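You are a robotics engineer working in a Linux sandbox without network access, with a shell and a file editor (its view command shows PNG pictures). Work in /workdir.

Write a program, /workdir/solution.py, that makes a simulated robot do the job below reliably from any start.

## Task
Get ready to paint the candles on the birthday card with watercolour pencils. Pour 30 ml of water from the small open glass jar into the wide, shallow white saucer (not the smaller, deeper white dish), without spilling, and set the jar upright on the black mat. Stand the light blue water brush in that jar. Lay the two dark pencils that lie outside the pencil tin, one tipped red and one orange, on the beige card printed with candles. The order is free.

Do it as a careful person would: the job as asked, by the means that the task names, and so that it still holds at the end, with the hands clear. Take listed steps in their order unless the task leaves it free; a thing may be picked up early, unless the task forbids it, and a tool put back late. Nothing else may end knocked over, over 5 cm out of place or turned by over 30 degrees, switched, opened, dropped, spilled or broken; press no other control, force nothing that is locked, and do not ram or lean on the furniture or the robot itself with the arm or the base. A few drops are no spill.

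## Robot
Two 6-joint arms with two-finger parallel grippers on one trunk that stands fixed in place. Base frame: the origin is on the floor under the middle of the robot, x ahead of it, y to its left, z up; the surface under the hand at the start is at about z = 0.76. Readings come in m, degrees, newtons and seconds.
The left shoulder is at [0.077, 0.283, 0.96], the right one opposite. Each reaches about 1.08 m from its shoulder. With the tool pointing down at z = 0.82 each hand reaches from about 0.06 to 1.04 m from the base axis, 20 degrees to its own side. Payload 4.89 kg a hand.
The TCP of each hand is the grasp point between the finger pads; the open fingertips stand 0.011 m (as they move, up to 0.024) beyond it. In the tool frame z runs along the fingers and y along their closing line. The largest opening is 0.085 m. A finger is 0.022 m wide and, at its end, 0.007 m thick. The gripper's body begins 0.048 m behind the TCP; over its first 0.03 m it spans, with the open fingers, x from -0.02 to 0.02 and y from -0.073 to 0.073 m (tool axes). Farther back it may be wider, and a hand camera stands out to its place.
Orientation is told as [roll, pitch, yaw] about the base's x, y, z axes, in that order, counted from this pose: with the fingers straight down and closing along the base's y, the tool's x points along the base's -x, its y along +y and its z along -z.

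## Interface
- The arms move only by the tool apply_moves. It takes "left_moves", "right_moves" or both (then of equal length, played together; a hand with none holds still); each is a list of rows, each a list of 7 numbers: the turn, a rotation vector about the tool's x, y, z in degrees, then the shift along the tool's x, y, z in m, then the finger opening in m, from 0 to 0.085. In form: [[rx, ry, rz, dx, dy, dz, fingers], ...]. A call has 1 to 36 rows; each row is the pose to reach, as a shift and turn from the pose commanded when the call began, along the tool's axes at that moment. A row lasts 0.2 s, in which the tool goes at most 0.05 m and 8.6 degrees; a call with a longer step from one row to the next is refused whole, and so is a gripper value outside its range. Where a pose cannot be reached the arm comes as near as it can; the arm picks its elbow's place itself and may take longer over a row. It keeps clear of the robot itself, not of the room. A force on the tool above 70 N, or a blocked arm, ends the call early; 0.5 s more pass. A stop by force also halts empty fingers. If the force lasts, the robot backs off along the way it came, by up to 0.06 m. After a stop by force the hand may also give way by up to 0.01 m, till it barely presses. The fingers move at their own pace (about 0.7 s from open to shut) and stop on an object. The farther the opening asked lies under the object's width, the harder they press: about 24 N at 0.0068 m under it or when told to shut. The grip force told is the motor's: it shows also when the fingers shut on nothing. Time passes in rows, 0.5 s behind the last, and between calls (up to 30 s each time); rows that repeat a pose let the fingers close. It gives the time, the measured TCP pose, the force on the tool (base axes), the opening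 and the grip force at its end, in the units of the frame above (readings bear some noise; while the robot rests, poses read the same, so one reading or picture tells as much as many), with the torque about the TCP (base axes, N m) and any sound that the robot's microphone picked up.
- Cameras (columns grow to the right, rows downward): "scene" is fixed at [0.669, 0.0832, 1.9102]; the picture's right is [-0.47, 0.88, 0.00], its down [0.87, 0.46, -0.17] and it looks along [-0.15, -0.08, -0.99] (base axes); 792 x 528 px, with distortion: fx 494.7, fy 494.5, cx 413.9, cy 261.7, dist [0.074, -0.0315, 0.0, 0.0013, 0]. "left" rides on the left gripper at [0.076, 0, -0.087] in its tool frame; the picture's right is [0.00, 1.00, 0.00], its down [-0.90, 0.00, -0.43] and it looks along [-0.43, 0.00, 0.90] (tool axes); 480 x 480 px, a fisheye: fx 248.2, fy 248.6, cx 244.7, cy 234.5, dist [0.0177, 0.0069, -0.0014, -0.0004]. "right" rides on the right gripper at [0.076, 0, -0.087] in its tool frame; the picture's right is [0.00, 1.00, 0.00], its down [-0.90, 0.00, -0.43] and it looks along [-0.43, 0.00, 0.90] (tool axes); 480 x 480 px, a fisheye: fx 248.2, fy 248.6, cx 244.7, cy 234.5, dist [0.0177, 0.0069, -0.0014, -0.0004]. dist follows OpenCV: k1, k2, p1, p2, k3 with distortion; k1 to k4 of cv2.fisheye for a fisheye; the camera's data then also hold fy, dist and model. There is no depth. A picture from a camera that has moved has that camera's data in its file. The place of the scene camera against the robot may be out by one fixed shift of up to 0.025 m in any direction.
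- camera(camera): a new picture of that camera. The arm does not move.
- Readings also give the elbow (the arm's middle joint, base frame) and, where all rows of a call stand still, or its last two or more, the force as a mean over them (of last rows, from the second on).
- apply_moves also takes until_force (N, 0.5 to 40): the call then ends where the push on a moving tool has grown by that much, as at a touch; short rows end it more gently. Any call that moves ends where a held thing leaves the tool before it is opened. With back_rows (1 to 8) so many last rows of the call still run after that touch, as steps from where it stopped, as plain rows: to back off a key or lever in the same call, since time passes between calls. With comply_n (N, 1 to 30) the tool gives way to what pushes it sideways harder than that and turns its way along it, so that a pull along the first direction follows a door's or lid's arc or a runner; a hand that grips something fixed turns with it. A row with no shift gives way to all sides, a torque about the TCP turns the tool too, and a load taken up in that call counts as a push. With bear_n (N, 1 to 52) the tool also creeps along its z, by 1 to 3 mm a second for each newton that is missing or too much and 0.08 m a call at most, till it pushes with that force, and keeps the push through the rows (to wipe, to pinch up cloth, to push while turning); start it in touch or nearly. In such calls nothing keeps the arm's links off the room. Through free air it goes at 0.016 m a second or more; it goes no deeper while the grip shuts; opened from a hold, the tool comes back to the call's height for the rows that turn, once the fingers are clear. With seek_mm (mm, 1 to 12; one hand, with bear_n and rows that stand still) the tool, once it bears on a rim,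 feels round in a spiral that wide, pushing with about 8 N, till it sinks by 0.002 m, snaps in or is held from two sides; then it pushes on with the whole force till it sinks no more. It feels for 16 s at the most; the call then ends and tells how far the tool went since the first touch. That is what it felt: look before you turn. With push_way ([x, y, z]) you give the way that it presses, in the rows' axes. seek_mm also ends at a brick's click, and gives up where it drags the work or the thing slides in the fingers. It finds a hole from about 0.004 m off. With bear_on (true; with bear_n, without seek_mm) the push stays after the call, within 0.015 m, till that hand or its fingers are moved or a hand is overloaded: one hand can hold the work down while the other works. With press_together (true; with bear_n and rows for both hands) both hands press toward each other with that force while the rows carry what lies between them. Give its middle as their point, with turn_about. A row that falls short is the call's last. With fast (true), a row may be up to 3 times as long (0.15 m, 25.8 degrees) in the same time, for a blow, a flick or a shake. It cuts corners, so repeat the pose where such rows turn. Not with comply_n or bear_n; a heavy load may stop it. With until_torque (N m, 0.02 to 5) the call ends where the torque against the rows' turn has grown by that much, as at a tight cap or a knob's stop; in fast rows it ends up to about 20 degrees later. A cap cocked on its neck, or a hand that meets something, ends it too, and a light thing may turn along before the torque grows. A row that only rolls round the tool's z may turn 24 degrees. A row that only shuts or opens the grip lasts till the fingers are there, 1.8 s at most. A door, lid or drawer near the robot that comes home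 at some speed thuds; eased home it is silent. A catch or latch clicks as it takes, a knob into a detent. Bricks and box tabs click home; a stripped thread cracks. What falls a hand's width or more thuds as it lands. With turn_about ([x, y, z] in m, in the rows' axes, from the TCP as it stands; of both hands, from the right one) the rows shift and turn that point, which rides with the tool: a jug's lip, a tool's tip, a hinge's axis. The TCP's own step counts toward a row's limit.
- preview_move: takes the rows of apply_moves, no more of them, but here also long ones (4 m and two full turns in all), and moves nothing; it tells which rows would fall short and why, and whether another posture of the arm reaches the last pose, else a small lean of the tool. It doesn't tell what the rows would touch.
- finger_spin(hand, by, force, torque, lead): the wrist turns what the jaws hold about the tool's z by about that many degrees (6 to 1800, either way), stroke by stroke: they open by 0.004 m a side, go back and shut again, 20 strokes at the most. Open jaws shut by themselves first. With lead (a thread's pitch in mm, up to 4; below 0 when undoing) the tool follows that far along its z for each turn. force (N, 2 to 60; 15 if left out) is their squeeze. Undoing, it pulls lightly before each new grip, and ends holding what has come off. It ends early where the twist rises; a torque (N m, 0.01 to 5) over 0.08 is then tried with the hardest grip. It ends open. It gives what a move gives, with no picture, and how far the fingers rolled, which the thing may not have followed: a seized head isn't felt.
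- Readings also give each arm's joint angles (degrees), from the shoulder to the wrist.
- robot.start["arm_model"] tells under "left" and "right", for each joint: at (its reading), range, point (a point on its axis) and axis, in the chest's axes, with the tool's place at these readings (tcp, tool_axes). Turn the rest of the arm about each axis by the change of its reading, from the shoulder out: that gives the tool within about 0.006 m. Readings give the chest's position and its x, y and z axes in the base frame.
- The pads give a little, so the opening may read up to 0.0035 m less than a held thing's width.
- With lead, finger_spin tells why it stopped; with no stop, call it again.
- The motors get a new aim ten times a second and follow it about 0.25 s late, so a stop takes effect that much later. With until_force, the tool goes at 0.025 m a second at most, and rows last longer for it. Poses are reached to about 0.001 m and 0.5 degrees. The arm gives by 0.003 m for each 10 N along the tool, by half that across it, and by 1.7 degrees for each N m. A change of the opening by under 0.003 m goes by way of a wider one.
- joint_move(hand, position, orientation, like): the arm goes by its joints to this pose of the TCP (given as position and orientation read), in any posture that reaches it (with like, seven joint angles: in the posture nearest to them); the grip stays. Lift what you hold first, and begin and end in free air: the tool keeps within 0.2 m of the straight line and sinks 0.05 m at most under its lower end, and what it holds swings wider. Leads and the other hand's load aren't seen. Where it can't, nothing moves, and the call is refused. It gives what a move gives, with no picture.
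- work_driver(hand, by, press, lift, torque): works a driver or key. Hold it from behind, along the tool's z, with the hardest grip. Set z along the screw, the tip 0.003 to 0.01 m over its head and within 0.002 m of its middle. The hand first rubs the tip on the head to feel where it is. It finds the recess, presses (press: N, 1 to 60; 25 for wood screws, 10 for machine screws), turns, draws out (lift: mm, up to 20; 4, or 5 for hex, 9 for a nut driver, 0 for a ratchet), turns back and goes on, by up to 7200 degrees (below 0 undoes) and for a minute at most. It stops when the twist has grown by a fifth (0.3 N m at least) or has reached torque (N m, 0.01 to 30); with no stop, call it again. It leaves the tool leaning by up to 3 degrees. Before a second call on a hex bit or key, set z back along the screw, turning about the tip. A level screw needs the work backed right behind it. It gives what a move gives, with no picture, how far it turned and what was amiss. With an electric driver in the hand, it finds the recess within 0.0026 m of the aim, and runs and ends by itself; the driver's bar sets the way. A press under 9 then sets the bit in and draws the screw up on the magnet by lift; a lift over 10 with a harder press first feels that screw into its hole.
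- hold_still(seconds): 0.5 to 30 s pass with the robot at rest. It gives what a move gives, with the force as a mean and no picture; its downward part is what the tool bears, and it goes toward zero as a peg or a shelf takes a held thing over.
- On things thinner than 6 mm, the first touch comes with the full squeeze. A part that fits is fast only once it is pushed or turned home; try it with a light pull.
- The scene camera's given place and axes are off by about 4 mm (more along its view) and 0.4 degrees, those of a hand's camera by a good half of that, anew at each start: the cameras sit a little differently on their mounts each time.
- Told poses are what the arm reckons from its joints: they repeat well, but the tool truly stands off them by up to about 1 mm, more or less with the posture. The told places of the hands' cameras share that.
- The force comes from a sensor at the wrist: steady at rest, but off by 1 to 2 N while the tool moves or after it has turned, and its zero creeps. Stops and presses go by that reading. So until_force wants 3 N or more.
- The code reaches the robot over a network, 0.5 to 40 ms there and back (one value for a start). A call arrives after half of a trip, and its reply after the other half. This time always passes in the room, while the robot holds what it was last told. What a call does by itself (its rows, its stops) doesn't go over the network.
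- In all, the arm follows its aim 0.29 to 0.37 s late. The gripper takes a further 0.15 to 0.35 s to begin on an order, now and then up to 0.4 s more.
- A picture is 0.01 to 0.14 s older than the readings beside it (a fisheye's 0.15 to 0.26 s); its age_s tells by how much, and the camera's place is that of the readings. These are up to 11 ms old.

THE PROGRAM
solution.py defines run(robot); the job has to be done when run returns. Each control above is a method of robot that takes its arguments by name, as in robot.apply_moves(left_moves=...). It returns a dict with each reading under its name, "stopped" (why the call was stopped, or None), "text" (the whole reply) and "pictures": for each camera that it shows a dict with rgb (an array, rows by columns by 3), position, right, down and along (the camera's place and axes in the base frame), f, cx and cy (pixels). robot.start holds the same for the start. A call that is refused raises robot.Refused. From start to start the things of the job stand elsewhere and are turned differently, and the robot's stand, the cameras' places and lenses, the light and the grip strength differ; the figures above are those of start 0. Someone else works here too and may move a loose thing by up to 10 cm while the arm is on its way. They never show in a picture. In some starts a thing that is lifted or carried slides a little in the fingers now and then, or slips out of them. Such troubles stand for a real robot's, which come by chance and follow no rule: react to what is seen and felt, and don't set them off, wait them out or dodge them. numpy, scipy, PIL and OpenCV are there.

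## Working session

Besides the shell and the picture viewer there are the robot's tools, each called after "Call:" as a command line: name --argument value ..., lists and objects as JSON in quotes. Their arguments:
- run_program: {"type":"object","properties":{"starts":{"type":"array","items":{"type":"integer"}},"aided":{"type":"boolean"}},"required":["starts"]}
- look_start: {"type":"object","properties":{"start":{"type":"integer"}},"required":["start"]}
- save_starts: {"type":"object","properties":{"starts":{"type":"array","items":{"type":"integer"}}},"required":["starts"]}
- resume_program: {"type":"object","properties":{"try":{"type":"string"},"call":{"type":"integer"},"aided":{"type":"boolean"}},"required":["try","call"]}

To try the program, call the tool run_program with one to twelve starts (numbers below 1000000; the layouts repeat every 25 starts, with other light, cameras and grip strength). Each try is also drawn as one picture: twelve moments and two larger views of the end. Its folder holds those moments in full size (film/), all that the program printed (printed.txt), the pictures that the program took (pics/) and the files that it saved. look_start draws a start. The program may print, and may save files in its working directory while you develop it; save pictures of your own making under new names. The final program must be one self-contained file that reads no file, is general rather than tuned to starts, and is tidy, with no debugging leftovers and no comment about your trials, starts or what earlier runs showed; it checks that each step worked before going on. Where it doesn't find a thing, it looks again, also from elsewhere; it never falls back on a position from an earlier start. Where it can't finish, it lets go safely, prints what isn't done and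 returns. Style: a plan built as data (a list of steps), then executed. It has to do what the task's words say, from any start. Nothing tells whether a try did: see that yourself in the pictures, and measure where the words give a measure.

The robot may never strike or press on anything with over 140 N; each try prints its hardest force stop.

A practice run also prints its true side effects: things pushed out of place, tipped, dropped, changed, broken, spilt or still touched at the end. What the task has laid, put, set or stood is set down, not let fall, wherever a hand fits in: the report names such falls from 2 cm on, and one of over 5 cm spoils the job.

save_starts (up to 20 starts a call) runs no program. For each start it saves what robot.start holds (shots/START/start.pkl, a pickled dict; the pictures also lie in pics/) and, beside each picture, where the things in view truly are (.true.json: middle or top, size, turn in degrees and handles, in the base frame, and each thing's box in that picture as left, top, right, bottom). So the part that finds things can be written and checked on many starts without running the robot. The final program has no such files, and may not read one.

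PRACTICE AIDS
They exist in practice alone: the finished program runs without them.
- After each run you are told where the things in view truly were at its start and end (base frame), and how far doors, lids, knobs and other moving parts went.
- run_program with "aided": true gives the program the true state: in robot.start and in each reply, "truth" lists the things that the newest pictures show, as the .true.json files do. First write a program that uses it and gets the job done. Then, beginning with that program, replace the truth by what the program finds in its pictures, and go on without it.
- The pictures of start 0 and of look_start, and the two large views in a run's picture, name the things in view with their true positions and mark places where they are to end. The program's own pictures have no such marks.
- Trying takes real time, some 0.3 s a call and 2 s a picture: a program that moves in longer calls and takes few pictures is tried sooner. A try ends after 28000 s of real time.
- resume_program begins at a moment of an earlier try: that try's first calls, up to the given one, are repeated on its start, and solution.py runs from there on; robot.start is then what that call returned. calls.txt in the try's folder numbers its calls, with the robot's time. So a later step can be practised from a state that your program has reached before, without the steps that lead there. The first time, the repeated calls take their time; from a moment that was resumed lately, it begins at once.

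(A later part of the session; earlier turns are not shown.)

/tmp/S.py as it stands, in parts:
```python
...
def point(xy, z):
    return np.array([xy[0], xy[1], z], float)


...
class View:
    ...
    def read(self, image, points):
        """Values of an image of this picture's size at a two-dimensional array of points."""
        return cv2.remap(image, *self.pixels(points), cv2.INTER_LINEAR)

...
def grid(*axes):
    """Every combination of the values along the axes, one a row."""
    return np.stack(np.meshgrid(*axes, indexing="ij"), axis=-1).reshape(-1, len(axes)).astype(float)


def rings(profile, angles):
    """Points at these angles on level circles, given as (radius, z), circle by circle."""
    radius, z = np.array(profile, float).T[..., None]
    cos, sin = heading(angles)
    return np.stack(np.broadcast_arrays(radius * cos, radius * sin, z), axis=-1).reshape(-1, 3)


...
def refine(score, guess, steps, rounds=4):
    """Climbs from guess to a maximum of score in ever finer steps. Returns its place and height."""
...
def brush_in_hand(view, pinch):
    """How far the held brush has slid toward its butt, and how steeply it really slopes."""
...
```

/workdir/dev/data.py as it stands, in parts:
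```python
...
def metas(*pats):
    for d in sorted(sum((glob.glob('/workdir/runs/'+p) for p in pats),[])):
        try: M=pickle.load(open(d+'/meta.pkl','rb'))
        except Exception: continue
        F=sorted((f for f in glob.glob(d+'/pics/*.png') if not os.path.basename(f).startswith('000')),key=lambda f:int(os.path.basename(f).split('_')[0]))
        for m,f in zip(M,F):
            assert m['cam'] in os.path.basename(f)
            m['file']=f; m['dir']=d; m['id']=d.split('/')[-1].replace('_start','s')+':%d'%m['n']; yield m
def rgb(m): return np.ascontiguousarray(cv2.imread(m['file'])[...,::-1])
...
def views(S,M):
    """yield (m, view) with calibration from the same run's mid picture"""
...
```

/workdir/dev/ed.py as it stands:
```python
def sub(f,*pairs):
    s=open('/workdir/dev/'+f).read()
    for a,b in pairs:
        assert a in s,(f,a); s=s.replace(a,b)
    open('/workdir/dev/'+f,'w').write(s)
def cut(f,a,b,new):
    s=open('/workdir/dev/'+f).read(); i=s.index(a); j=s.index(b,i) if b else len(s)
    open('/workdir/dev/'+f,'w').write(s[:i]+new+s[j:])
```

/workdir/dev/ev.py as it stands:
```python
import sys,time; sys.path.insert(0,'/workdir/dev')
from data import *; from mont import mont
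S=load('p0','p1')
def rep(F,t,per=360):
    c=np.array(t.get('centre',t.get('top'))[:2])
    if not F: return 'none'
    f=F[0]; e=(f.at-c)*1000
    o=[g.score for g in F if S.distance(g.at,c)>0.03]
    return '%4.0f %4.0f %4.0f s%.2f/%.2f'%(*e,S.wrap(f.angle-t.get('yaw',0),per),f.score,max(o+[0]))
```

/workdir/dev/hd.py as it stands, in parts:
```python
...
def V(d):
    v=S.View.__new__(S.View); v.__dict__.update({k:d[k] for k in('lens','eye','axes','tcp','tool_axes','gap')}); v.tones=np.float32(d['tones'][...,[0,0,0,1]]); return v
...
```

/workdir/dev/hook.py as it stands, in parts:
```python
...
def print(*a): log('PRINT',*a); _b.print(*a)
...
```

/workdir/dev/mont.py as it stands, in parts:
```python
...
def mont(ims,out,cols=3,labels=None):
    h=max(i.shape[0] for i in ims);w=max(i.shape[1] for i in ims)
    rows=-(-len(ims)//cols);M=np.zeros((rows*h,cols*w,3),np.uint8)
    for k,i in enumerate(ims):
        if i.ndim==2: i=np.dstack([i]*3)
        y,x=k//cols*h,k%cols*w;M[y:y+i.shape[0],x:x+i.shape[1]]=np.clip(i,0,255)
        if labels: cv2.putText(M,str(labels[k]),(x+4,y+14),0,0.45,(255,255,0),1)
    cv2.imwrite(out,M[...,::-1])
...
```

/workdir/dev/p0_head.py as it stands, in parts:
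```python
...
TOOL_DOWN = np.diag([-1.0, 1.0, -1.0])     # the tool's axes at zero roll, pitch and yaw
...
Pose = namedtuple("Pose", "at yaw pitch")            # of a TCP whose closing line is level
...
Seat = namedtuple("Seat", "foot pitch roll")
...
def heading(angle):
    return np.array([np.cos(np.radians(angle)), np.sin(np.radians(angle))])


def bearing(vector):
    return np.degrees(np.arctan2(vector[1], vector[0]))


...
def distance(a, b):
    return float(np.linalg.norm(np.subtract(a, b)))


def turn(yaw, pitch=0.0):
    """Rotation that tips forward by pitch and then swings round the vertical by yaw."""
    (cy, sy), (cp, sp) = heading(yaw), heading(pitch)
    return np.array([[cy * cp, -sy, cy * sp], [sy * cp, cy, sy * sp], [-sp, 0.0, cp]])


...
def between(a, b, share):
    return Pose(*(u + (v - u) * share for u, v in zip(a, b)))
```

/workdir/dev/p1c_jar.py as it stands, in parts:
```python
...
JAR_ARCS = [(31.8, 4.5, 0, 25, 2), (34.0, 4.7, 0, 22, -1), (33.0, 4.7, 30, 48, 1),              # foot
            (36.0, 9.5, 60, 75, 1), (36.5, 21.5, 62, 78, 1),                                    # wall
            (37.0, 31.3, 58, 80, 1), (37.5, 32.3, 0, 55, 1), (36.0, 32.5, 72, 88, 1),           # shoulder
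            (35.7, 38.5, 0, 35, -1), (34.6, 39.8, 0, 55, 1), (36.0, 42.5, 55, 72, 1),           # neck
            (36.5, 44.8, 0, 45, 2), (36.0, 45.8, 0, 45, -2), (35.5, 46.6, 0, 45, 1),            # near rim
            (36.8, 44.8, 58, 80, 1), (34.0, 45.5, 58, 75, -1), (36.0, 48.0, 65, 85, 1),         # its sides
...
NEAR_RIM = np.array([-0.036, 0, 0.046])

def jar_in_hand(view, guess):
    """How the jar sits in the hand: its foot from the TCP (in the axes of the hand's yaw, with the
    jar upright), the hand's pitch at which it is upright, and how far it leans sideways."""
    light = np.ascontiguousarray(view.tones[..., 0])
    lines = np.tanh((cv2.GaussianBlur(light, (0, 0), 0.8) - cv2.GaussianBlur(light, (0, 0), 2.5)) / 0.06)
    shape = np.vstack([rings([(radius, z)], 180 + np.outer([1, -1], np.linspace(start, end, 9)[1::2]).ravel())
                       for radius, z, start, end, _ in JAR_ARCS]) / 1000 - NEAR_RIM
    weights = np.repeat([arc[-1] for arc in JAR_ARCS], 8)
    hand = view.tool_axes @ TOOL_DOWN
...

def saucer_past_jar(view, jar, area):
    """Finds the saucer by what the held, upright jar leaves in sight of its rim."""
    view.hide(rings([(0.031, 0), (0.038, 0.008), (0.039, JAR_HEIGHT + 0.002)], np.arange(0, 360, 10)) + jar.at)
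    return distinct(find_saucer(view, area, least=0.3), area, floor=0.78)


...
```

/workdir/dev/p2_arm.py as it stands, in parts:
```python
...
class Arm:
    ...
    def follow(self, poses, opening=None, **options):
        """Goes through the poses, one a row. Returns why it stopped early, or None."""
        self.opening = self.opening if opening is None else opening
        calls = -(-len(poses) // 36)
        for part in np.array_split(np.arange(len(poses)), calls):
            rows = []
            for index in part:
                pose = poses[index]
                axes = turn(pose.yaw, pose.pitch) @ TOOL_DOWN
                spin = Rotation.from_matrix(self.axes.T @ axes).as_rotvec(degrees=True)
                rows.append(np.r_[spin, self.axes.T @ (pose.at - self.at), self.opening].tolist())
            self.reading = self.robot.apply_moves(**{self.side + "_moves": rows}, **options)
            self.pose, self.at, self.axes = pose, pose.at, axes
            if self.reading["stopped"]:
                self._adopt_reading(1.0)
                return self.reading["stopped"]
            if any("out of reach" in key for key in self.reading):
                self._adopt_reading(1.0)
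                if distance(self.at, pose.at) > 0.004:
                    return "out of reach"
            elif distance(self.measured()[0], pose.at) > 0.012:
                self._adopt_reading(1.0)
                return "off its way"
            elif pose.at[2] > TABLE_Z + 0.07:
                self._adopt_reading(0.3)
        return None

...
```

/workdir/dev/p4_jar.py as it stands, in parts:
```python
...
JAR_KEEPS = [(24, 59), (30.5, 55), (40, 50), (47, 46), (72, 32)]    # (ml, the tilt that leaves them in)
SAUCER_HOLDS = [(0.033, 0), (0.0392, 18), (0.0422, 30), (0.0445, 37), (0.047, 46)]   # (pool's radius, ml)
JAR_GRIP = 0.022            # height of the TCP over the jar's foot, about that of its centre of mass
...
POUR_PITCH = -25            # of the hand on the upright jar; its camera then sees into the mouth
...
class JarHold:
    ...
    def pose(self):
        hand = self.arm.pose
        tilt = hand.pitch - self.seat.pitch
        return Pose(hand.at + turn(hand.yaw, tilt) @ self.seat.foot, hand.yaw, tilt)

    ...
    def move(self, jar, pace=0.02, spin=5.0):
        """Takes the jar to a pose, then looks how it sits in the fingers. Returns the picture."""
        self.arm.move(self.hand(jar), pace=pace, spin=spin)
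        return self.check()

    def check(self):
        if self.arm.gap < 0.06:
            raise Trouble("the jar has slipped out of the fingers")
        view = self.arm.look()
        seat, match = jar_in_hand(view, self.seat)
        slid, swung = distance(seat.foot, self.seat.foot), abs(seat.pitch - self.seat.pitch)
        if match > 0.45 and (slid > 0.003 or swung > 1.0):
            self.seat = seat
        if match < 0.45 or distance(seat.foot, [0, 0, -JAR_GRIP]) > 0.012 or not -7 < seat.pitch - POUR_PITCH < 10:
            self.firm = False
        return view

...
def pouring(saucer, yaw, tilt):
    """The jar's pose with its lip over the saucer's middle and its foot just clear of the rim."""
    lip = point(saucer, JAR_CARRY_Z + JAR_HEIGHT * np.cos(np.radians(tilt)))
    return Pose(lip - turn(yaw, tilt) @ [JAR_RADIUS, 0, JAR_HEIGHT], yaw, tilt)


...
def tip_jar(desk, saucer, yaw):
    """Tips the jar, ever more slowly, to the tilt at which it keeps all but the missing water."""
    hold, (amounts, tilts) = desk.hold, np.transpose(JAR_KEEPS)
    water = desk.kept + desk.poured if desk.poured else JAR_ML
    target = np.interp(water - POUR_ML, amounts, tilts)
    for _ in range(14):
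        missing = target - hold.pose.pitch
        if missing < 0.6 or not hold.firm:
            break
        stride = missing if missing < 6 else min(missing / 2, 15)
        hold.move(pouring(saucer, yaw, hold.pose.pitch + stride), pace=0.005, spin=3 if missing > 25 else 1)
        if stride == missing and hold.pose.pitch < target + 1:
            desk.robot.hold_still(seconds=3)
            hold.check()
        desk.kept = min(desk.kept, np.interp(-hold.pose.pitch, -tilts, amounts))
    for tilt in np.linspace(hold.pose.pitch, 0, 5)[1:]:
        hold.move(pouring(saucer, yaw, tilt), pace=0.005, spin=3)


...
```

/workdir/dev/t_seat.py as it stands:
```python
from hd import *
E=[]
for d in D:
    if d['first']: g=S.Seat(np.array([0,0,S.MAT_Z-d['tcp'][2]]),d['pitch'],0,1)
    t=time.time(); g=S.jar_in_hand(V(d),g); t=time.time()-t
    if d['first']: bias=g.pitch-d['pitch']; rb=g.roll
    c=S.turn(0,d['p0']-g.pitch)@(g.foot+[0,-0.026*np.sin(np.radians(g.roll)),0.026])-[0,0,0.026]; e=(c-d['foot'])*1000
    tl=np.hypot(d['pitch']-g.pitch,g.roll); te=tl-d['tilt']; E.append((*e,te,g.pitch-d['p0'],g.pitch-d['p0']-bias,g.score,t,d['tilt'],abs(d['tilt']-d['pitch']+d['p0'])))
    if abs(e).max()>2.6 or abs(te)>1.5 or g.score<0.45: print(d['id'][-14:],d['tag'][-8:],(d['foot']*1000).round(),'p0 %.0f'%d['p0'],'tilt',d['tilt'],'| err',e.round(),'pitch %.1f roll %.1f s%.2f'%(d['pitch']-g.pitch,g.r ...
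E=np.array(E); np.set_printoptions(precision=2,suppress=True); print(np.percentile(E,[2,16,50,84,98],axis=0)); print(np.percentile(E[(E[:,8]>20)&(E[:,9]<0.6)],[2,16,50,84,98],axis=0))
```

View /workdir/v/m.png

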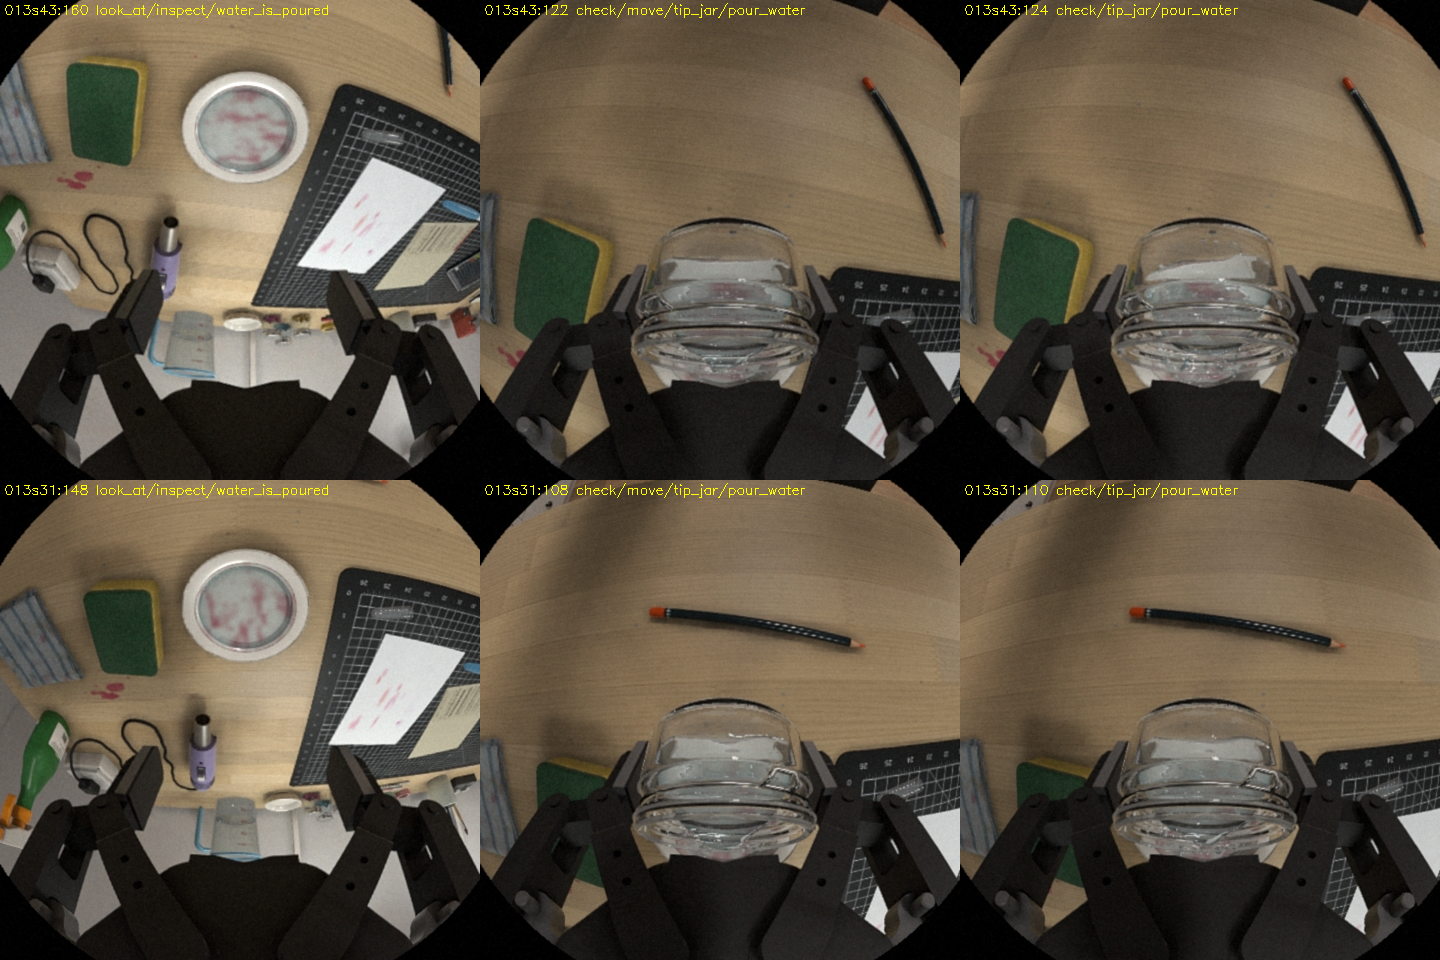

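```bash
cd /workdir; python - <<'E'
import sys; sys.path.insert(0,'dev')
from ed import *
cut('p1c_jar.py','def jar_in_hand','def saucer_past_jar','''def jar_in_hand(view, guess, may_swing):
    """The Seat of the held jar, sought first near the guess, and how well the picture matches it."""
    light = np.ascontiguousarray(view.tones[..., 0])
    lines = np.tanh((cv2.GaussianBlur(light, (0, 0), 0.8) - cv2.GaussianBlur(light, (0, 0), 2.5)) / 0.06)
    shape = np.vstack([rings([(radius, z)], 180 + np.outer([1, -1], np.linspace(start, end, 9)[1::2]).ravel())
                       for radius, z, start, end, _ in JAR_ARCS]) / 1000 - NEAR_RIM
    weights = np.repeat([arc[-1] for arc in JAR_ARCS], 8)
    hand = view.tool_axes @ TOOL_DOWN
    eye = (view.eye - view.tcp) @ hand

    def placed(fits):
        """A fit is the near rim's distance and dip from the camera, its y, a pitch and a roll."""
        far, dip, y, pitch, roll = fits.T
        ahead, below = far * heading(dip)
        axes = Rotation.from_euler("YX", np.column_stack([-pitch, roll]), degrees=True).as_matrix()
        return np.column_stack([eye[0] + ahead, y, eye[2] - below]), axes

    def feet(fits):
        rims, axes = placed(fits)
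        return Rotation.from_euler("Y", fits[:, 3:4], degrees=True).apply(rims - axes @ NEAR_RIM)

    def score(fits, some=slice(None)):
        rims, axes = placed(fits)
        points = (view.tcp + rims @ hand.T)[:, None] + shape[some] @ (hand @ axes).transpose(0, 2, 1)
        return view.read(lines, points) @ weights[some] / np.abs(weights[some]).sum()

    def best_of(fits, count):
        scores = np.concatenate([score(part, slice(0, None, 3)) for part in np.array_split(fits, 30)])
        steps = [0.001, 0.15, 0.0005, float(may_swing), 1]
        return max((refine(score, start, steps, 3) for start in fits[np.argsort(-scores)[:count]]),
                   key=lambda found: found[1])

    def pitches(reach, step):
        return guess.pitch + (np.arange(-reach, reach + 1, step) if may_swing else np.zeros(1))

    x, y, z = turn(0, -guess.pitch) @ (guess.foot + NEAR_RIM) - eye
    fit, match = best_of(grid(np.hypot(x, z) + np.arange(-3, 4) * 0.0015, bearing([x, -z]) + np.arange(-9, 10) * 0.3,
                              y + eye[1] + np.arange(-2, 3) * 0.001, pitches(2, 1), [guess.roll]), 4)
    if match < 0.6:
        fits = grid(np.arange(0.05, 0.12, 0.002), np.arange(28, 68, 0.35), [0], pitches(14, 2), [guess.roll])
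        between_fingers = np.all(np.abs(feet(fits) - [0, 0, -0.042]) < 0.025, axis=1)
        far_fit, far_match = best_of(fits[between_fingers], 25)
        if far_match > match + 0.03:
            fit, match = far_fit, far_match
    return Seat(feet(fit[None])[0], fit[3], fit[4]), match


''')
sub('p4_jar.py',('''jar_in_hand(view, self.seat)
        slid, swung = distance(seat.foot, self.seat.foot), abs(seat.pitch - self.seat.pitch)
        if match > 0.45 and (slid > 0.003 or swung > 1.0):
            self.seat = seat
''','''jar_in_hand(view, self.seat, may_swing=self.seat.pitch > POUR_PITCH - 7)
        slid, swung = distance(seat.foot, self.seat.foot), abs(seat.pitch - self.seat.pitch)
        if match > 0.45 and (slid > 0.003 or swung > 0.8):
            self.seat = between(self.seat, seat, 1.0 if slid > 0.005 or swung > 2 else 0.5)
'''),('[(0.033, 0), (0.0392, 18), (0.0422, 30), (0.0445, 37), (0.047, 46)]  ','[(0.032, 0), (0.0408, 23), (0.044, 33), (0.047, 44)]'),
('''spin=3 if missing > 25 else 1)''','''spin=stride / 8)'''),
('''    for tilt in np.linspace(hold.pose.pitch, 0, 5)[1:]:
        hold.move(pouring(saucer, yaw, tilt), pace=0.005, spin=3)''','''    for tilt, spin in zip(hold.pose.pitch * np.array([0.9, 0.65, 0.33, 0]), (1, 2, 3, 3)):
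        hold.move(pouring(saucer, yaw, tilt), pace=0.005, spin=spin)'''))
sub('p0_head.py',('return Pose(*(u + (v','return type(a)(*(u + (v'))
sub('p2_arm.py',('TABLE_Z + 0.07','TABLE_Z + 0.04'))
sub('t_seat.py',("d['pitch'],0,1)","d['pitch'],0)"),("g=S.jar_in_hand(V(d),g);","o=g; g,sc=S.jar_in_hand(V(d),g,d['p0']>-32);"),('g.score','sc'),("E=np.array(E)","    if sc<0.45: g=o\nE=np.array(E)"),('>2.6','>4'),('>1.5','>2'))
sub('mkhold.py',("D=[]","""    for d in ('013*31','013*43'):
        M=[m for m in metas(d) if 'check' in m['tag'] and 35<m['n']<72]; M[0]['tag']='grip'; yield from views(S,M)
D=[]"""))
E
python dev/mkhold.py; python dev/t_seat.py
```

```text
485
002_grip_r.pkl grip [  1.  -0. -25.] p0 -35 tilt 0 | err [29. -2.  3.] pitch 0.0 roll -0.8 s0.47
rt9/010_aA.pkl aA [ -1.  -0. -24.] p0 -30 tilt 55 | err [ 3. -0. -2.] pitch 52.8 roll 2.8 s0.68
9/011_held.pkl held [ -1.  -0. -24.] p0 -30 tilt 55 | err [ 3. -0. -2.] pitch 52.3 roll 2.5 s0.66
012s28:200 carry [  7.   1. -51.] p0 -21 tilt 3 | err [-1. -0. -3.] pitch 5.5 roll 0.2 s0.57
012s28:388 carry [ 23.   4. -54.] p0 -30 tilt 9 | err [-22.  -4.  19.] pitch 2.4 roll 1.0 s0.37
012s28:390 saucer [ 23.   5. -55.] p0 -30 tilt 9 | err [ 3. -4. -9.] pitch 1.0 roll 3.8 s0.44
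012s28:395 tilt [ 23.   5. -55.] p0 -30 tilt 54 | err [12. -4. -8.] pitch 44.2 roll 1.8 s0.35
012s28:402 carry [ 23.   5. -54.] p0 -30 tilt 9 | err [-22.  -4.  20.] pitch 9.5 roll -0.8 s0.40
012s28:404 carry [ 23.   4. -54.] p0 -30 tilt 9 | err [-29.  -5.  27.] pitch -13.0 roll 0.0 s0.37
012s38:210 carry [ -1.  -0. -42.] p0 -19 tilt 0 | err [ 1. -1. -4.] pitch 3.2 roll -1.5 s0.59
012s38:214 carry [ -1.   1. -42.] p0 -19 tilt 0 | err [ 0. -1. -3.] pitch 2.4 roll -1.8 s0.60
012s38:277 tilt [  8.  -0. -25.] p0 -33 tilt 43 | err [ 1. -0. -1.] pitch 42.7 roll -0.5 s0.42
012s38:388 tilt [  5.   1. -29.] p0 -34 tilt 54 | err [ 3. -1. -1.] pitch 53.7 roll -0.2 s0.43
013s31:36 grip [ -1.   0. -23.] p0 -44 tilt 0 | err [ 2. -0.  1.] pitch 0.0 roll 1.2 s0.35
013s31:38 jar_down [ -2.  -0. -22.] p0 -44 tilt 15 | err [ 3. -0.  1.] pitch 14.5 roll 1.2 s0.36
013s31:40 jar_down [ -1.  -0. -23.] p0 -44 tilt 18 | err [  4.   1. -13.] pitch 18.0 roll 0.5 s0.35
013s31:42 jar_down [ -2.  -0. -23.] p0 -44 tilt 18 | err [ 2. -0.  1.] pitch 17.7 roll -0.2 s0.36
013s31:44 jar_down [ -1.  -0. -23.] p0 -44 tilt 18 | err [1. 0. 0.] pitch 17.9 roll -0.5 s0.40
013s31:46 jar_down [ -1.  -1. -23.] p0 -44 tilt 8 | err [1. 1. 0.] pitch 7.9 roll -0.2 s0.34
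013s31:48 jar_down [ -2.  -0. -23.] p0 -44 tilt 8 | err [  3.   0. -13.] pitch 7.6 roll 0.5 s0.35
013s31:50 jar_down [ -1.   0. -22.] p0 -44 tilt 8 | err [  2.   0. -17.] pitch 7.5 roll 1.5 s0.37
013s31:52 jar_down [ -1.  -0. -22.] p0 -44 tilt 8 | err [5. 0. 2.] pitch 8.0 roll -0.2 s0.39
013s31:54 jar_down [ -2.   0. -22.] p0 -44 tilt 1 | err [-14.   0.  -8.] pitch 1.2 roll 1.0 s0.35
013s31:56 jar_down [ -1.   1. -22.] p0 -44 tilt 3 | err [ 5. -1.  2.] pitch 3.4 roll 0.0 s0.39
013s31:58 jar_down [ -1.  -0. -22.] p0 -44 tilt 1 | err [-6.  1.  1.] pitch 1.4 roll 0.8 s0.38
013s31:60 jar_down [ -1.  -0. -22.] p0 -44 tilt 1 | err [  3.  -0. -17.] pitch 1.4 roll 1.0 s0.40
013s43:45 grip [ -2.  -0. -22.] p0 -44 tilt 0 | err [1. 0. 3.] pitch 0.0 roll 0.0 s0.41
013s43:47 jar_down [ -1.   0. -22.] p0 -44 tilt 6 | err [ 4. -0.  3.] pitch 6.2 roll 0.5 s0.44
013s43:49 jar_down [ -2.   0. -22.] p0 -44 tilt 5 | err [1. 0. 2.] pitch 4.9 roll -0.2 s0.43
013s43:51 jar_down [ -2.  -0. -22.] p0 -44 tilt 3 | err [-0.  1.  2.] pitch 2.7 roll -0.5 s0.44
013s43:55 jar_down [ -2.   0. -22.] p0 -44 tilt 3 | err [0. 1. 2.] pitch 2.9 roll -0.5 s0.43
013s43:59 jar_down [ -1.   0. -22.] p0 -44 tilt 16 | err [1. 1. 1.] pitch 15.7 roll 0.0 s0.41
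013s43:61 jar_down [ -1.  -0. -21.] p0 -44 tilt 16 | err [4. 1. 3.] pitch 15.9 roll 0.8 s0.41
013s43:65 jar_down [ -1.   0. -22.] p0 -44 tilt 7 | err [-0.  1.  2.] pitch 6.8 roll 0.5 s0.43
013s43:67 jar_down [ -1.   0. -22.] p0 -44 tilt 5 | err [-0.  0.  1.] pitch 4.7 roll 0.0 s0.43
013s43:69 jar_down [ -1.  -0. -22.] p0 -44 tilt 4 | err [-1.  1.  4.] pitch 4.4 roll 0.2 s0.40
013s43:71 jar_down [ -1.  -0. -21.] p0 -44 tilt 4 | err [1. 1. 4.] pitch 4.4 roll -1.5 s0.38
[[-1.78 -1.3  -3.56 -1.3  -2.83 -2.74  0.37  0.02  0.    0.  ]
 [-0.78 -0.64 -0.76 -0.14 -0.25 -0.5   0.63  0.07  0.    0.  ]
 [ 0.03  0.01  0.16  0.3   0.    0.    0.79  0.09  0.    0.1 ]
 [ 1.03  0.57  0.77  0.56  0.25  0.25  0.85  0.12 14.12  0.8 ]
 [ 3.34  1.07  2.71  1.36  2.58  2.25  0.89  0.81 50.    4.46]]
[[-1.08 -1.57 -1.28 -1.14 -0.5  -1.22  0.42  0.06 25.    0.  ]
 [-0.17 -0.97 -0.91 -0.44 -0.25 -0.5   0.6   0.07 26.    0.  ]
 [ 0.91 -0.25  0.21  0.03  0.    0.    0.71  0.1  40.    0.2 ]
 [ 1.48  0.5   0.86  0.3   0.5   0.38  0.81  0.14 50.    0.3 ]
 [ 3.42  0.81  1.62  0.59  1.    1.23  0.85  0.88 54.    0.4 ]]
```

```bash
cd /workdir; python - <<'E'
import sys; sys.path.insert(0,'dev')
from ed import *
sub('p1c_jar.py',('far_match > match + 0.03','far_match > max(match + 0.03, 0.49)'))
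cut('p4_jar.py','        seat, match = jar_in_hand','        return view','''        rim_in_sight = self.seat.pitch > POUR_PITCH - 7
        seat, match = jar_in_hand(view, self.seat, may_swing=rim_in_sight)
        if match < 0.45:        # it has probably slid down to its rim, unless the view is poor anyway
            seat = self.seat._replace(foot=point(self.seat.foot, -0.048)) if rim_in_sight else self.seat
        slid, swung = distance(seat.foot, self.seat.foot), abs(seat.pitch - self.seat.pitch)
        if slid > 0.003 or swung > 0.8:
            self.seat = between(self.seat, seat, 1.0 if slid > 0.005 or swung > 2 else 0.5)
        self.firm &= distance(seat.foot, [0, 0, -JAR_GRIP]) < 0.012 and -7 < seat.pitch - POUR_PITCH < 10
''')
E
cat > dev/t.py <<'E'
from ev import *
M=[m for m in metas('010*','011*') if m['tag']=='stand_brush']
for m,v in views(S,M):
    Q=v.tool_axes; y,p=S.bearing(Q[:,1])-90,S.bearing([-Q[2,2],Q[2,0]]); T=m['truth']['water brush']; t=time.time()
    r=S.brush_in_hand(v,S.Pose(v.tcp+0.0195*Q[:,2],y,p)); print(m['id'],'p%.0f'%p,T['tilt'],((np.array(T['centre'])-v.tcp)@Q*1000).round(),v.gap,np.round(r,3),round(time.time()-t,1))
mont([rgb(m) for m in M[:6]],'/workdir/v/m.png',3)
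E
python dev/t.py
```

```text
010s9:159 p0 90 [21.  1. 19.] 0.0152 [2.90e-02 3.30e+01 6.41e-01] 0.6
010s9:161 p-40 50 [21.  1. 18.] 0.0152 [1.00e-03 4.21e+01 6.39e-01] 0.5
011s1:150 p-0 90 [21. -1. 19.] 0.0157 [1.00e-03 1.91e+01 6.42e-01] 0.5
011s1:152 p-40 50 [21. -1. 19.] 0.0157 [-3.00e-03  4.41e+01  6.35e-01] 0.5
011s10:139 p0 90 [22.  0. 19.] 0.0155 [1.60e-02 2.39e+01 6.40e-01] 0.6
011s10:141 p-40 50 [22.  0. 19.] 0.0155 [2.50e-02 8.33e+01 6.39e-01] 0.6
011s16:147 p0 90 [22.  0. 18.] 0.0151 [2.00e-02 3.19e+01 6.41e-01] 0.6
011s16:149 p-40 50 [23.  0. 18.] 0.0143 [-6.00e-03  7.81e+01  6.38e-01] 0.5
011s17:154 p0 90 [23.  1. 20.] 0.0151 [1.8e-02 2.6e+01 6.4e-01] 0.5
011s17:156 p-40 50 [23.  1. 20.] 0.0151 [ 0.    38.     0.639] 0.5
011s2:156 p0 90 [23.  1. 19.] 0.015 [-4.00e-03 -1.01e+01  6.40e-01] 0.5
011s2:158 p-40 49 [22.  1. 20.] 0.015 [-4.00e-03  3.82e+01  6.37e-01] 0.6
011s4:147 p-0 90 [23. -0. 19.] 0.0151 [8.00e-03 1.62e+01 6.41e-01] 0.5
011s4:149 p-40 50 [23. -1. 18.] 0.0151 [5.00e-03 4.21e+01 6.34e-01] 0.5
```

View /workdir/v/m.png

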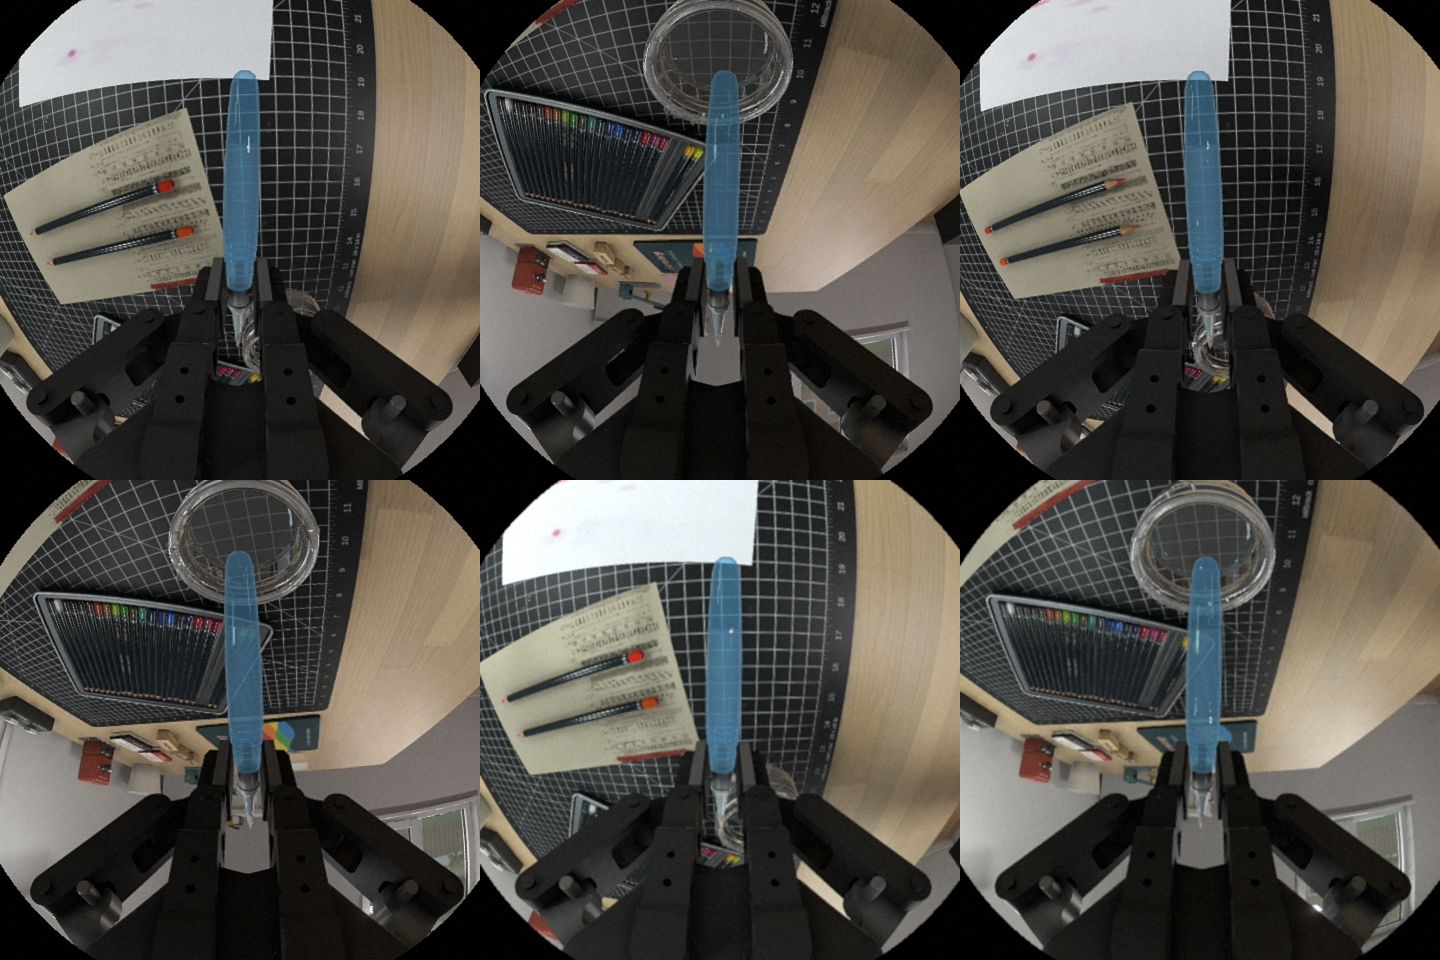

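```bash
cd /workdir/dev && ls && cat mk.sh && wc -l p*.py && cat p0_head.py p1a_view.py
```

```text
base.py
data.py
e1.py
e2.py
e3.py
e4.py
e5.py
e6.py
e7.py
e8.py
e9.py
ed.py
ev.py
hd.py
hook.py
lg.py
mk.sh
mkhold.py
mont.py
p0_head.py
p1a_view.py
p1b_find.py
p1c_jar.py
p2_arm.py
p3_desk.py
p4_jar.py
p5_rods.py
p6_plan.py
show.py
stub.py
t.py
t_col.py
t_hold.py
t_seat.py
#!/bin/bash
cd /workdir/dev; cat p0*.py p1*.py p2*.py p3*.py p4*.py p5*.py p6*.py $@ > ../solution.py; python -c "
import ast;ast.parse(open('/workdir/solution.py').read())"; wc -l ../solution.py
   73 p0_head.py
  165 p1a_view.py
  229 p1b_find.py
   79 p1c_jar.py
  143 p2_arm.py
  154 p3_desk.py
  197 p4_jar.py
  163 p5_rods.py
   66 p6_plan.py
 1269 total
"""Gets a craft table ready for painting a birthday card with watercolour pencils.

The job is a list of steps (make_plan) that execute() works through. Things are found with the hand
cameras: roughly from high up, then again from close by just before they are touched. Lengths are
in metres and angles in degrees, in the base frame unless a name or comment says otherwise.
"""
from collections import namedtuple
from functools import partial
from itertools import product

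import cv2
import numpy as np
from scipy import ndimage, optimize
from scipy.spatial.transform import Rotation

TOOL_DOWN = np.diag([-1.0, 1.0, -1.0])     # the tool's axes at zero roll, pitch and yaw
TABLE_Z, MAT_Z, CARD_Z = 0.7595, 0.762, 0.763

JAR_RADIUS, JAR_HEIGHT = 0.037, 0.052
JAR_FLOOR, JAR_BORE = 0.0085, 0.0335       # height of the inner floor, inner radius
SAUCER_RADIUS, SAUCER_HEIGHT = 0.056, 0.014
MAT_SIZE, CARD_SIZE = (0.444, 0.695), (0.216, 0.140)
MAT_RULING = 0.0126                        # spacing of the lines printed on the mat
PENCIL_LENGTH, PENCIL_WIDTH = 0.172, 0.0075
BRUSH_LENGTH, BRUSH_WIDTH = 0.155, 0.013
BRUSH_HOLD = 0.098                         # from the butt; this part stays outside the jar

Pose = namedtuple("Pose", "at yaw pitch")            # of a TCP whose closing line is level
Sighting = namedtuple("Sighting", "at angle score")  # a thing's middle (x, y) and its heading
# How the jar sits in a hand: the way from the TCP to its foot while it is upright, the hand's pitch
# at which it is upright, and how far it leans toward one finger.
Seat = namedtuple("Seat", "foot pitch roll")
Step = namedtuple("Step", "goal action check needs")


class Trouble(Exception):
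    """Something did not go as intended; the step may be tried again."""


def heading(angle):
    return np.array([np.cos(np.radians(angle)), np.sin(np.radians(angle))])


def bearing(vector):
    return np.degrees(np.arctan2(vector[1], vector[0]))


def wrap(angle, period=360):
    return (angle + period / 2) % period - period / 2


def point(xy, z):
    return np.array([xy[0], xy[1], z], float)


def distance(a, b):
    return float(np.linalg.norm(np.subtract(a, b)))


def turn(yaw, pitch=0.0):
    """Rotation that tips forward by pitch and then swings round the vertical by yaw."""
    (cy, sy), (cp, sp) = heading(yaw), heading(pitch)
    return np.array([[cy * cp, -sy, cy * sp], [sy * cp, cy, sy * sp], [-sp, 0.0, cp]])


def raised(pose, by):
    return pose._replace(at=pose.at + [0, 0, by])


def between(a, b, share):
    return type(a)(*(u + (v - u) * share for u, v in zip(a, b)))


# -------------------------------------------------------------------------------------- pictures

# Logarithms of brightness, red over blue and red over green: their differences do not depend on
# how bright the room is.
Tones = namedtuple("Tones", "light warmth redness seen")


class View:
    """One picture of a hand camera, with the geometry of the camera and the hand."""

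    FIELD = 1.05        # radians from the optical axis

    def __init__(self, picture, arm):
        self.lens, self.gap = picture, arm.gap
        self.tcp, self.tool_axes = arm.measured()
        self.axes = np.array([picture["right"], picture["down"], picture["along"]], float).T
        self.calibrate(arm)

    def calibrate(self, arm):
        """Applies what is known of this camera's true place and colour cast."""
        self.eye = self.lens["position"] + self.tool_axes @ arm.camera_offset
        self.rgb = np.float32(self.lens["rgb"] * arm.white_balance)
        red, green, blue = cv2.split(np.log(self.rgb + 8))
        rays = self.rays()
        clear = (rays @ self.axes[:, 2] > np.cos(self.FIELD)) & ~self.meets_hand(rays)
        self.tones = np.float32(np.dstack([np.log(self.rgb.mean(-1) + 8), red - blue, red - green, clear]))

    def spread(self, angle):
        return angle * np.polyval([*self.lens["dist"][::-1], 1], angle ** 2)

    def rays(self):
        """The direction in which each pixel looks."""
        rows, columns = np.indices(self.rgb.shape[:2])
        x, y = (columns - self.lens["cx"]) / self.lens["f"], (rows - self.lens["cy"]) / self.lens["fy"]
        radius, angles = np.maximum(np.hypot(x, y), 1e-9), np.linspace(0, 1.5, 300)
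        angle = np.interp(radius, self.spread(angles), angles)
        return np.dstack([x * np.sin(angle) / radius, y * np.sin(angle) / radius, np.cos(angle)]) @ self.axes.T

    def meets_hand(self, rays):
        eye, rays = (self.eye - self.tcp) @ self.tool_axes, rays @ self.tool_axes
        hidden = np.zeros(rays.shape[:-1], bool)
        for x in (0.014, 0.004, -0.004, -0.012):
            reach = (x - eye[0]) / np.minimum(rays[..., 0], -1e-6)
            y, z = np.abs(eye[1] + reach * rays[..., 1]) - self.gap / 2, eye[2] + reach * rays[..., 2]
            finger = (z < 0.026 - 1.6 * self.gap ** 2) & (y > -0.003) & ((y < 0.02) | (z < -0.01))
            hidden |= finger | (z < -0.04) | ((z < -0.022) & (y > -0.014))
        return hidden

    def hide(self, points):
        """Marks what lies behind the convex body through these points as unseen."""
        outline = cv2.convexHull(np.int32(np.column_stack(self.pixels(points))))
        self.tones[cv2.fillConvexPoly(np.zeros(self.rgb.shape[:2], np.uint8), outline, 1) > 0, 3] = 0

    def pixels(self, points):
        x, y, z = np.moveaxis(np.float32((points - self.eye) @ self.axes), -1, 0)
        side = np.maximum(np.hypot(x, y), 1e-9)
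        scale = np.float32(self.spread(np.minimum(np.arctan2(side, z), 1.5)) / side)
        return (np.float32(self.lens["cx"] + self.lens["f"] * x * scale),
                np.float32(self.lens["cy"] + self.lens["fy"] * y * scale))

    def read(self, image, points):
        """Values of an image of this picture's size at a two-dimensional array of points."""
        return cv2.remap(image, *self.pixels(points), cv2.INTER_LINEAR)

    def sample(self, points):
        *tones, clear = cv2.split(self.read(self.tones, points))
        return Tones(*tones, clear > 0.99)

    def probe(self, shape, places):
        """Tones of a shape's points (along, across, z), a row for each place (x, y, heading)."""
        x, y, angle = np.atleast_2d(places).T[..., None]
        (cos, sin), (along, across, z) = heading(angle), shape.T
        return self.sample(np.stack(np.broadcast_arrays(
            x + cos * along - sin * across, y + sin * along + cos * across, z), axis=-1))

    def grain(self, xy):
        """About how much of the table one pixel spans at xy."""
        return distance(self.eye, point(xy, MAT_Z)) / self.lens["f"]


def grid(*axes):
    """Every combination of the values along the axes, one a row."""
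    return np.stack(np.meshgrid(*axes, indexing="ij"), axis=-1).reshape(-1, len(axes)).astype(float)


def rings(profile, angles):
    """Points at these angles on level circles, given as (radius, z), circle by circle."""
    radius, z = np.array(profile, float).T[..., None]
    cos, sin = heading(angles)
    return np.stack(np.broadcast_arrays(radius * cos, radius * sin, z), axis=-1).reshape(-1, 3)


def ramp(value, low, high):
    return np.clip((value - low) / (high - low), 0.0, 1.0)


def share(values, seen, least=0.6):
    """Mean of what is seen of each row; it fades where less than the least part is seen."""
    return (values * seen).mean(-1) / np.maximum(seen.mean(-1), least)


def refine(score, guess, steps, rounds=4):
    """Climbs from guess to a maximum of score in ever finer steps. Returns its place and height."""
    best, moves = np.array(guess, float), grid(*([0, -step, step] if step else [0] for step in steps))
    for _ in range(10 * rounds):
        scores = score(best + moves)
        best += moves[np.argmax(scores)]
        if np.argmax(scores) == 0:
            moves, rounds = moves / 2, rounds - 1
            if not rounds:
                break
    return best, float(scores.max())


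def search(score, places, steps, count=3, spacing=0.03):
    """Sightings at the best few of the places, kept apart and refined, the best first."""
    if not len(places):
        return []
    scores = np.concatenate([score(part) for part in np.array_split(places, len(places) // 1500 + 1)])
    found = []
    while len(found) < count and scores.max() > -np.inf:
        guess = places[np.argmax(scores)]
        scores[np.linalg.norm(places[:, :2] - guess[:2], axis=1) < spacing] = -np.inf
        best, height = refine(score, guess, steps)
        found.append(Sighting(best[:2], wrap(best[2]), height))
    return sorted(found, key=lambda sighting: -sighting.score)


def around(xy, reach):
    return [(middle - reach, middle + reach) for middle in xy[:2]]


def spots(area, cell, *more):
    return grid(*(np.arange(low, high, cell) for low, high in area), *more)


def camera_shift(views):
    """How far a hand camera sits from its told place (tool axes), by the outline of its fingers."""
    half, margin, parts = views[0].gap / 2, 0.0015, np.linspace(0.1, 0.9, 10)[:, None]
    corners = np.array([[0.011, half + 0.006, 0.011], [0.011, half, 0.011],
                        [-0.011, half, 0.011], [-0.011, half, -0.0265]])
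    outline = np.vstack([a + parts * (b - a) for a, b in zip(corners, corners[1:])])
    outward = np.repeat([[0, 0, margin], [0, 0, margin], [-margin, 0, 0]], len(parts), axis=0)

    def contrast(shifts):
        total = 0.0
        for view, finger, side in product(views, ([1, 1, 1], [1, -1, 1]), (1, -1)):
            points = (outline + side * outward) * finger - shifts[:, None]
            total += side * np.exp(view.sample(view.tcp + points @ view.tool_axes.T).light).mean(1)
        return total

    shifts = grid(*[np.arange(-0.01, 0.0101, 0.001)] * 3)
    return refine(contrast, shifts[np.argmax(contrast(shifts))], [0.0005] * 3, rounds=2)[0]


def colour_gains(view):
    """Gains that make the brightest patch on the table, the white paper, neutral."""
    x, y = np.mgrid[0.5:1.05:0.004, -0.3:0.4:0.004]
    table = view.sample(np.dstack([x, y, np.full_like(x, MAT_Z)]))
    level = cv2.erode((table.light - np.abs(table.warmth)) * table.seen, np.ones((9, 9)))
    paper = level >= np.percentile(level, 99)
    gains = np.exp([0.0, np.median(table.redness[paper]), np.median(table.warmth[paper])])
    return gains / gains.mean()
```

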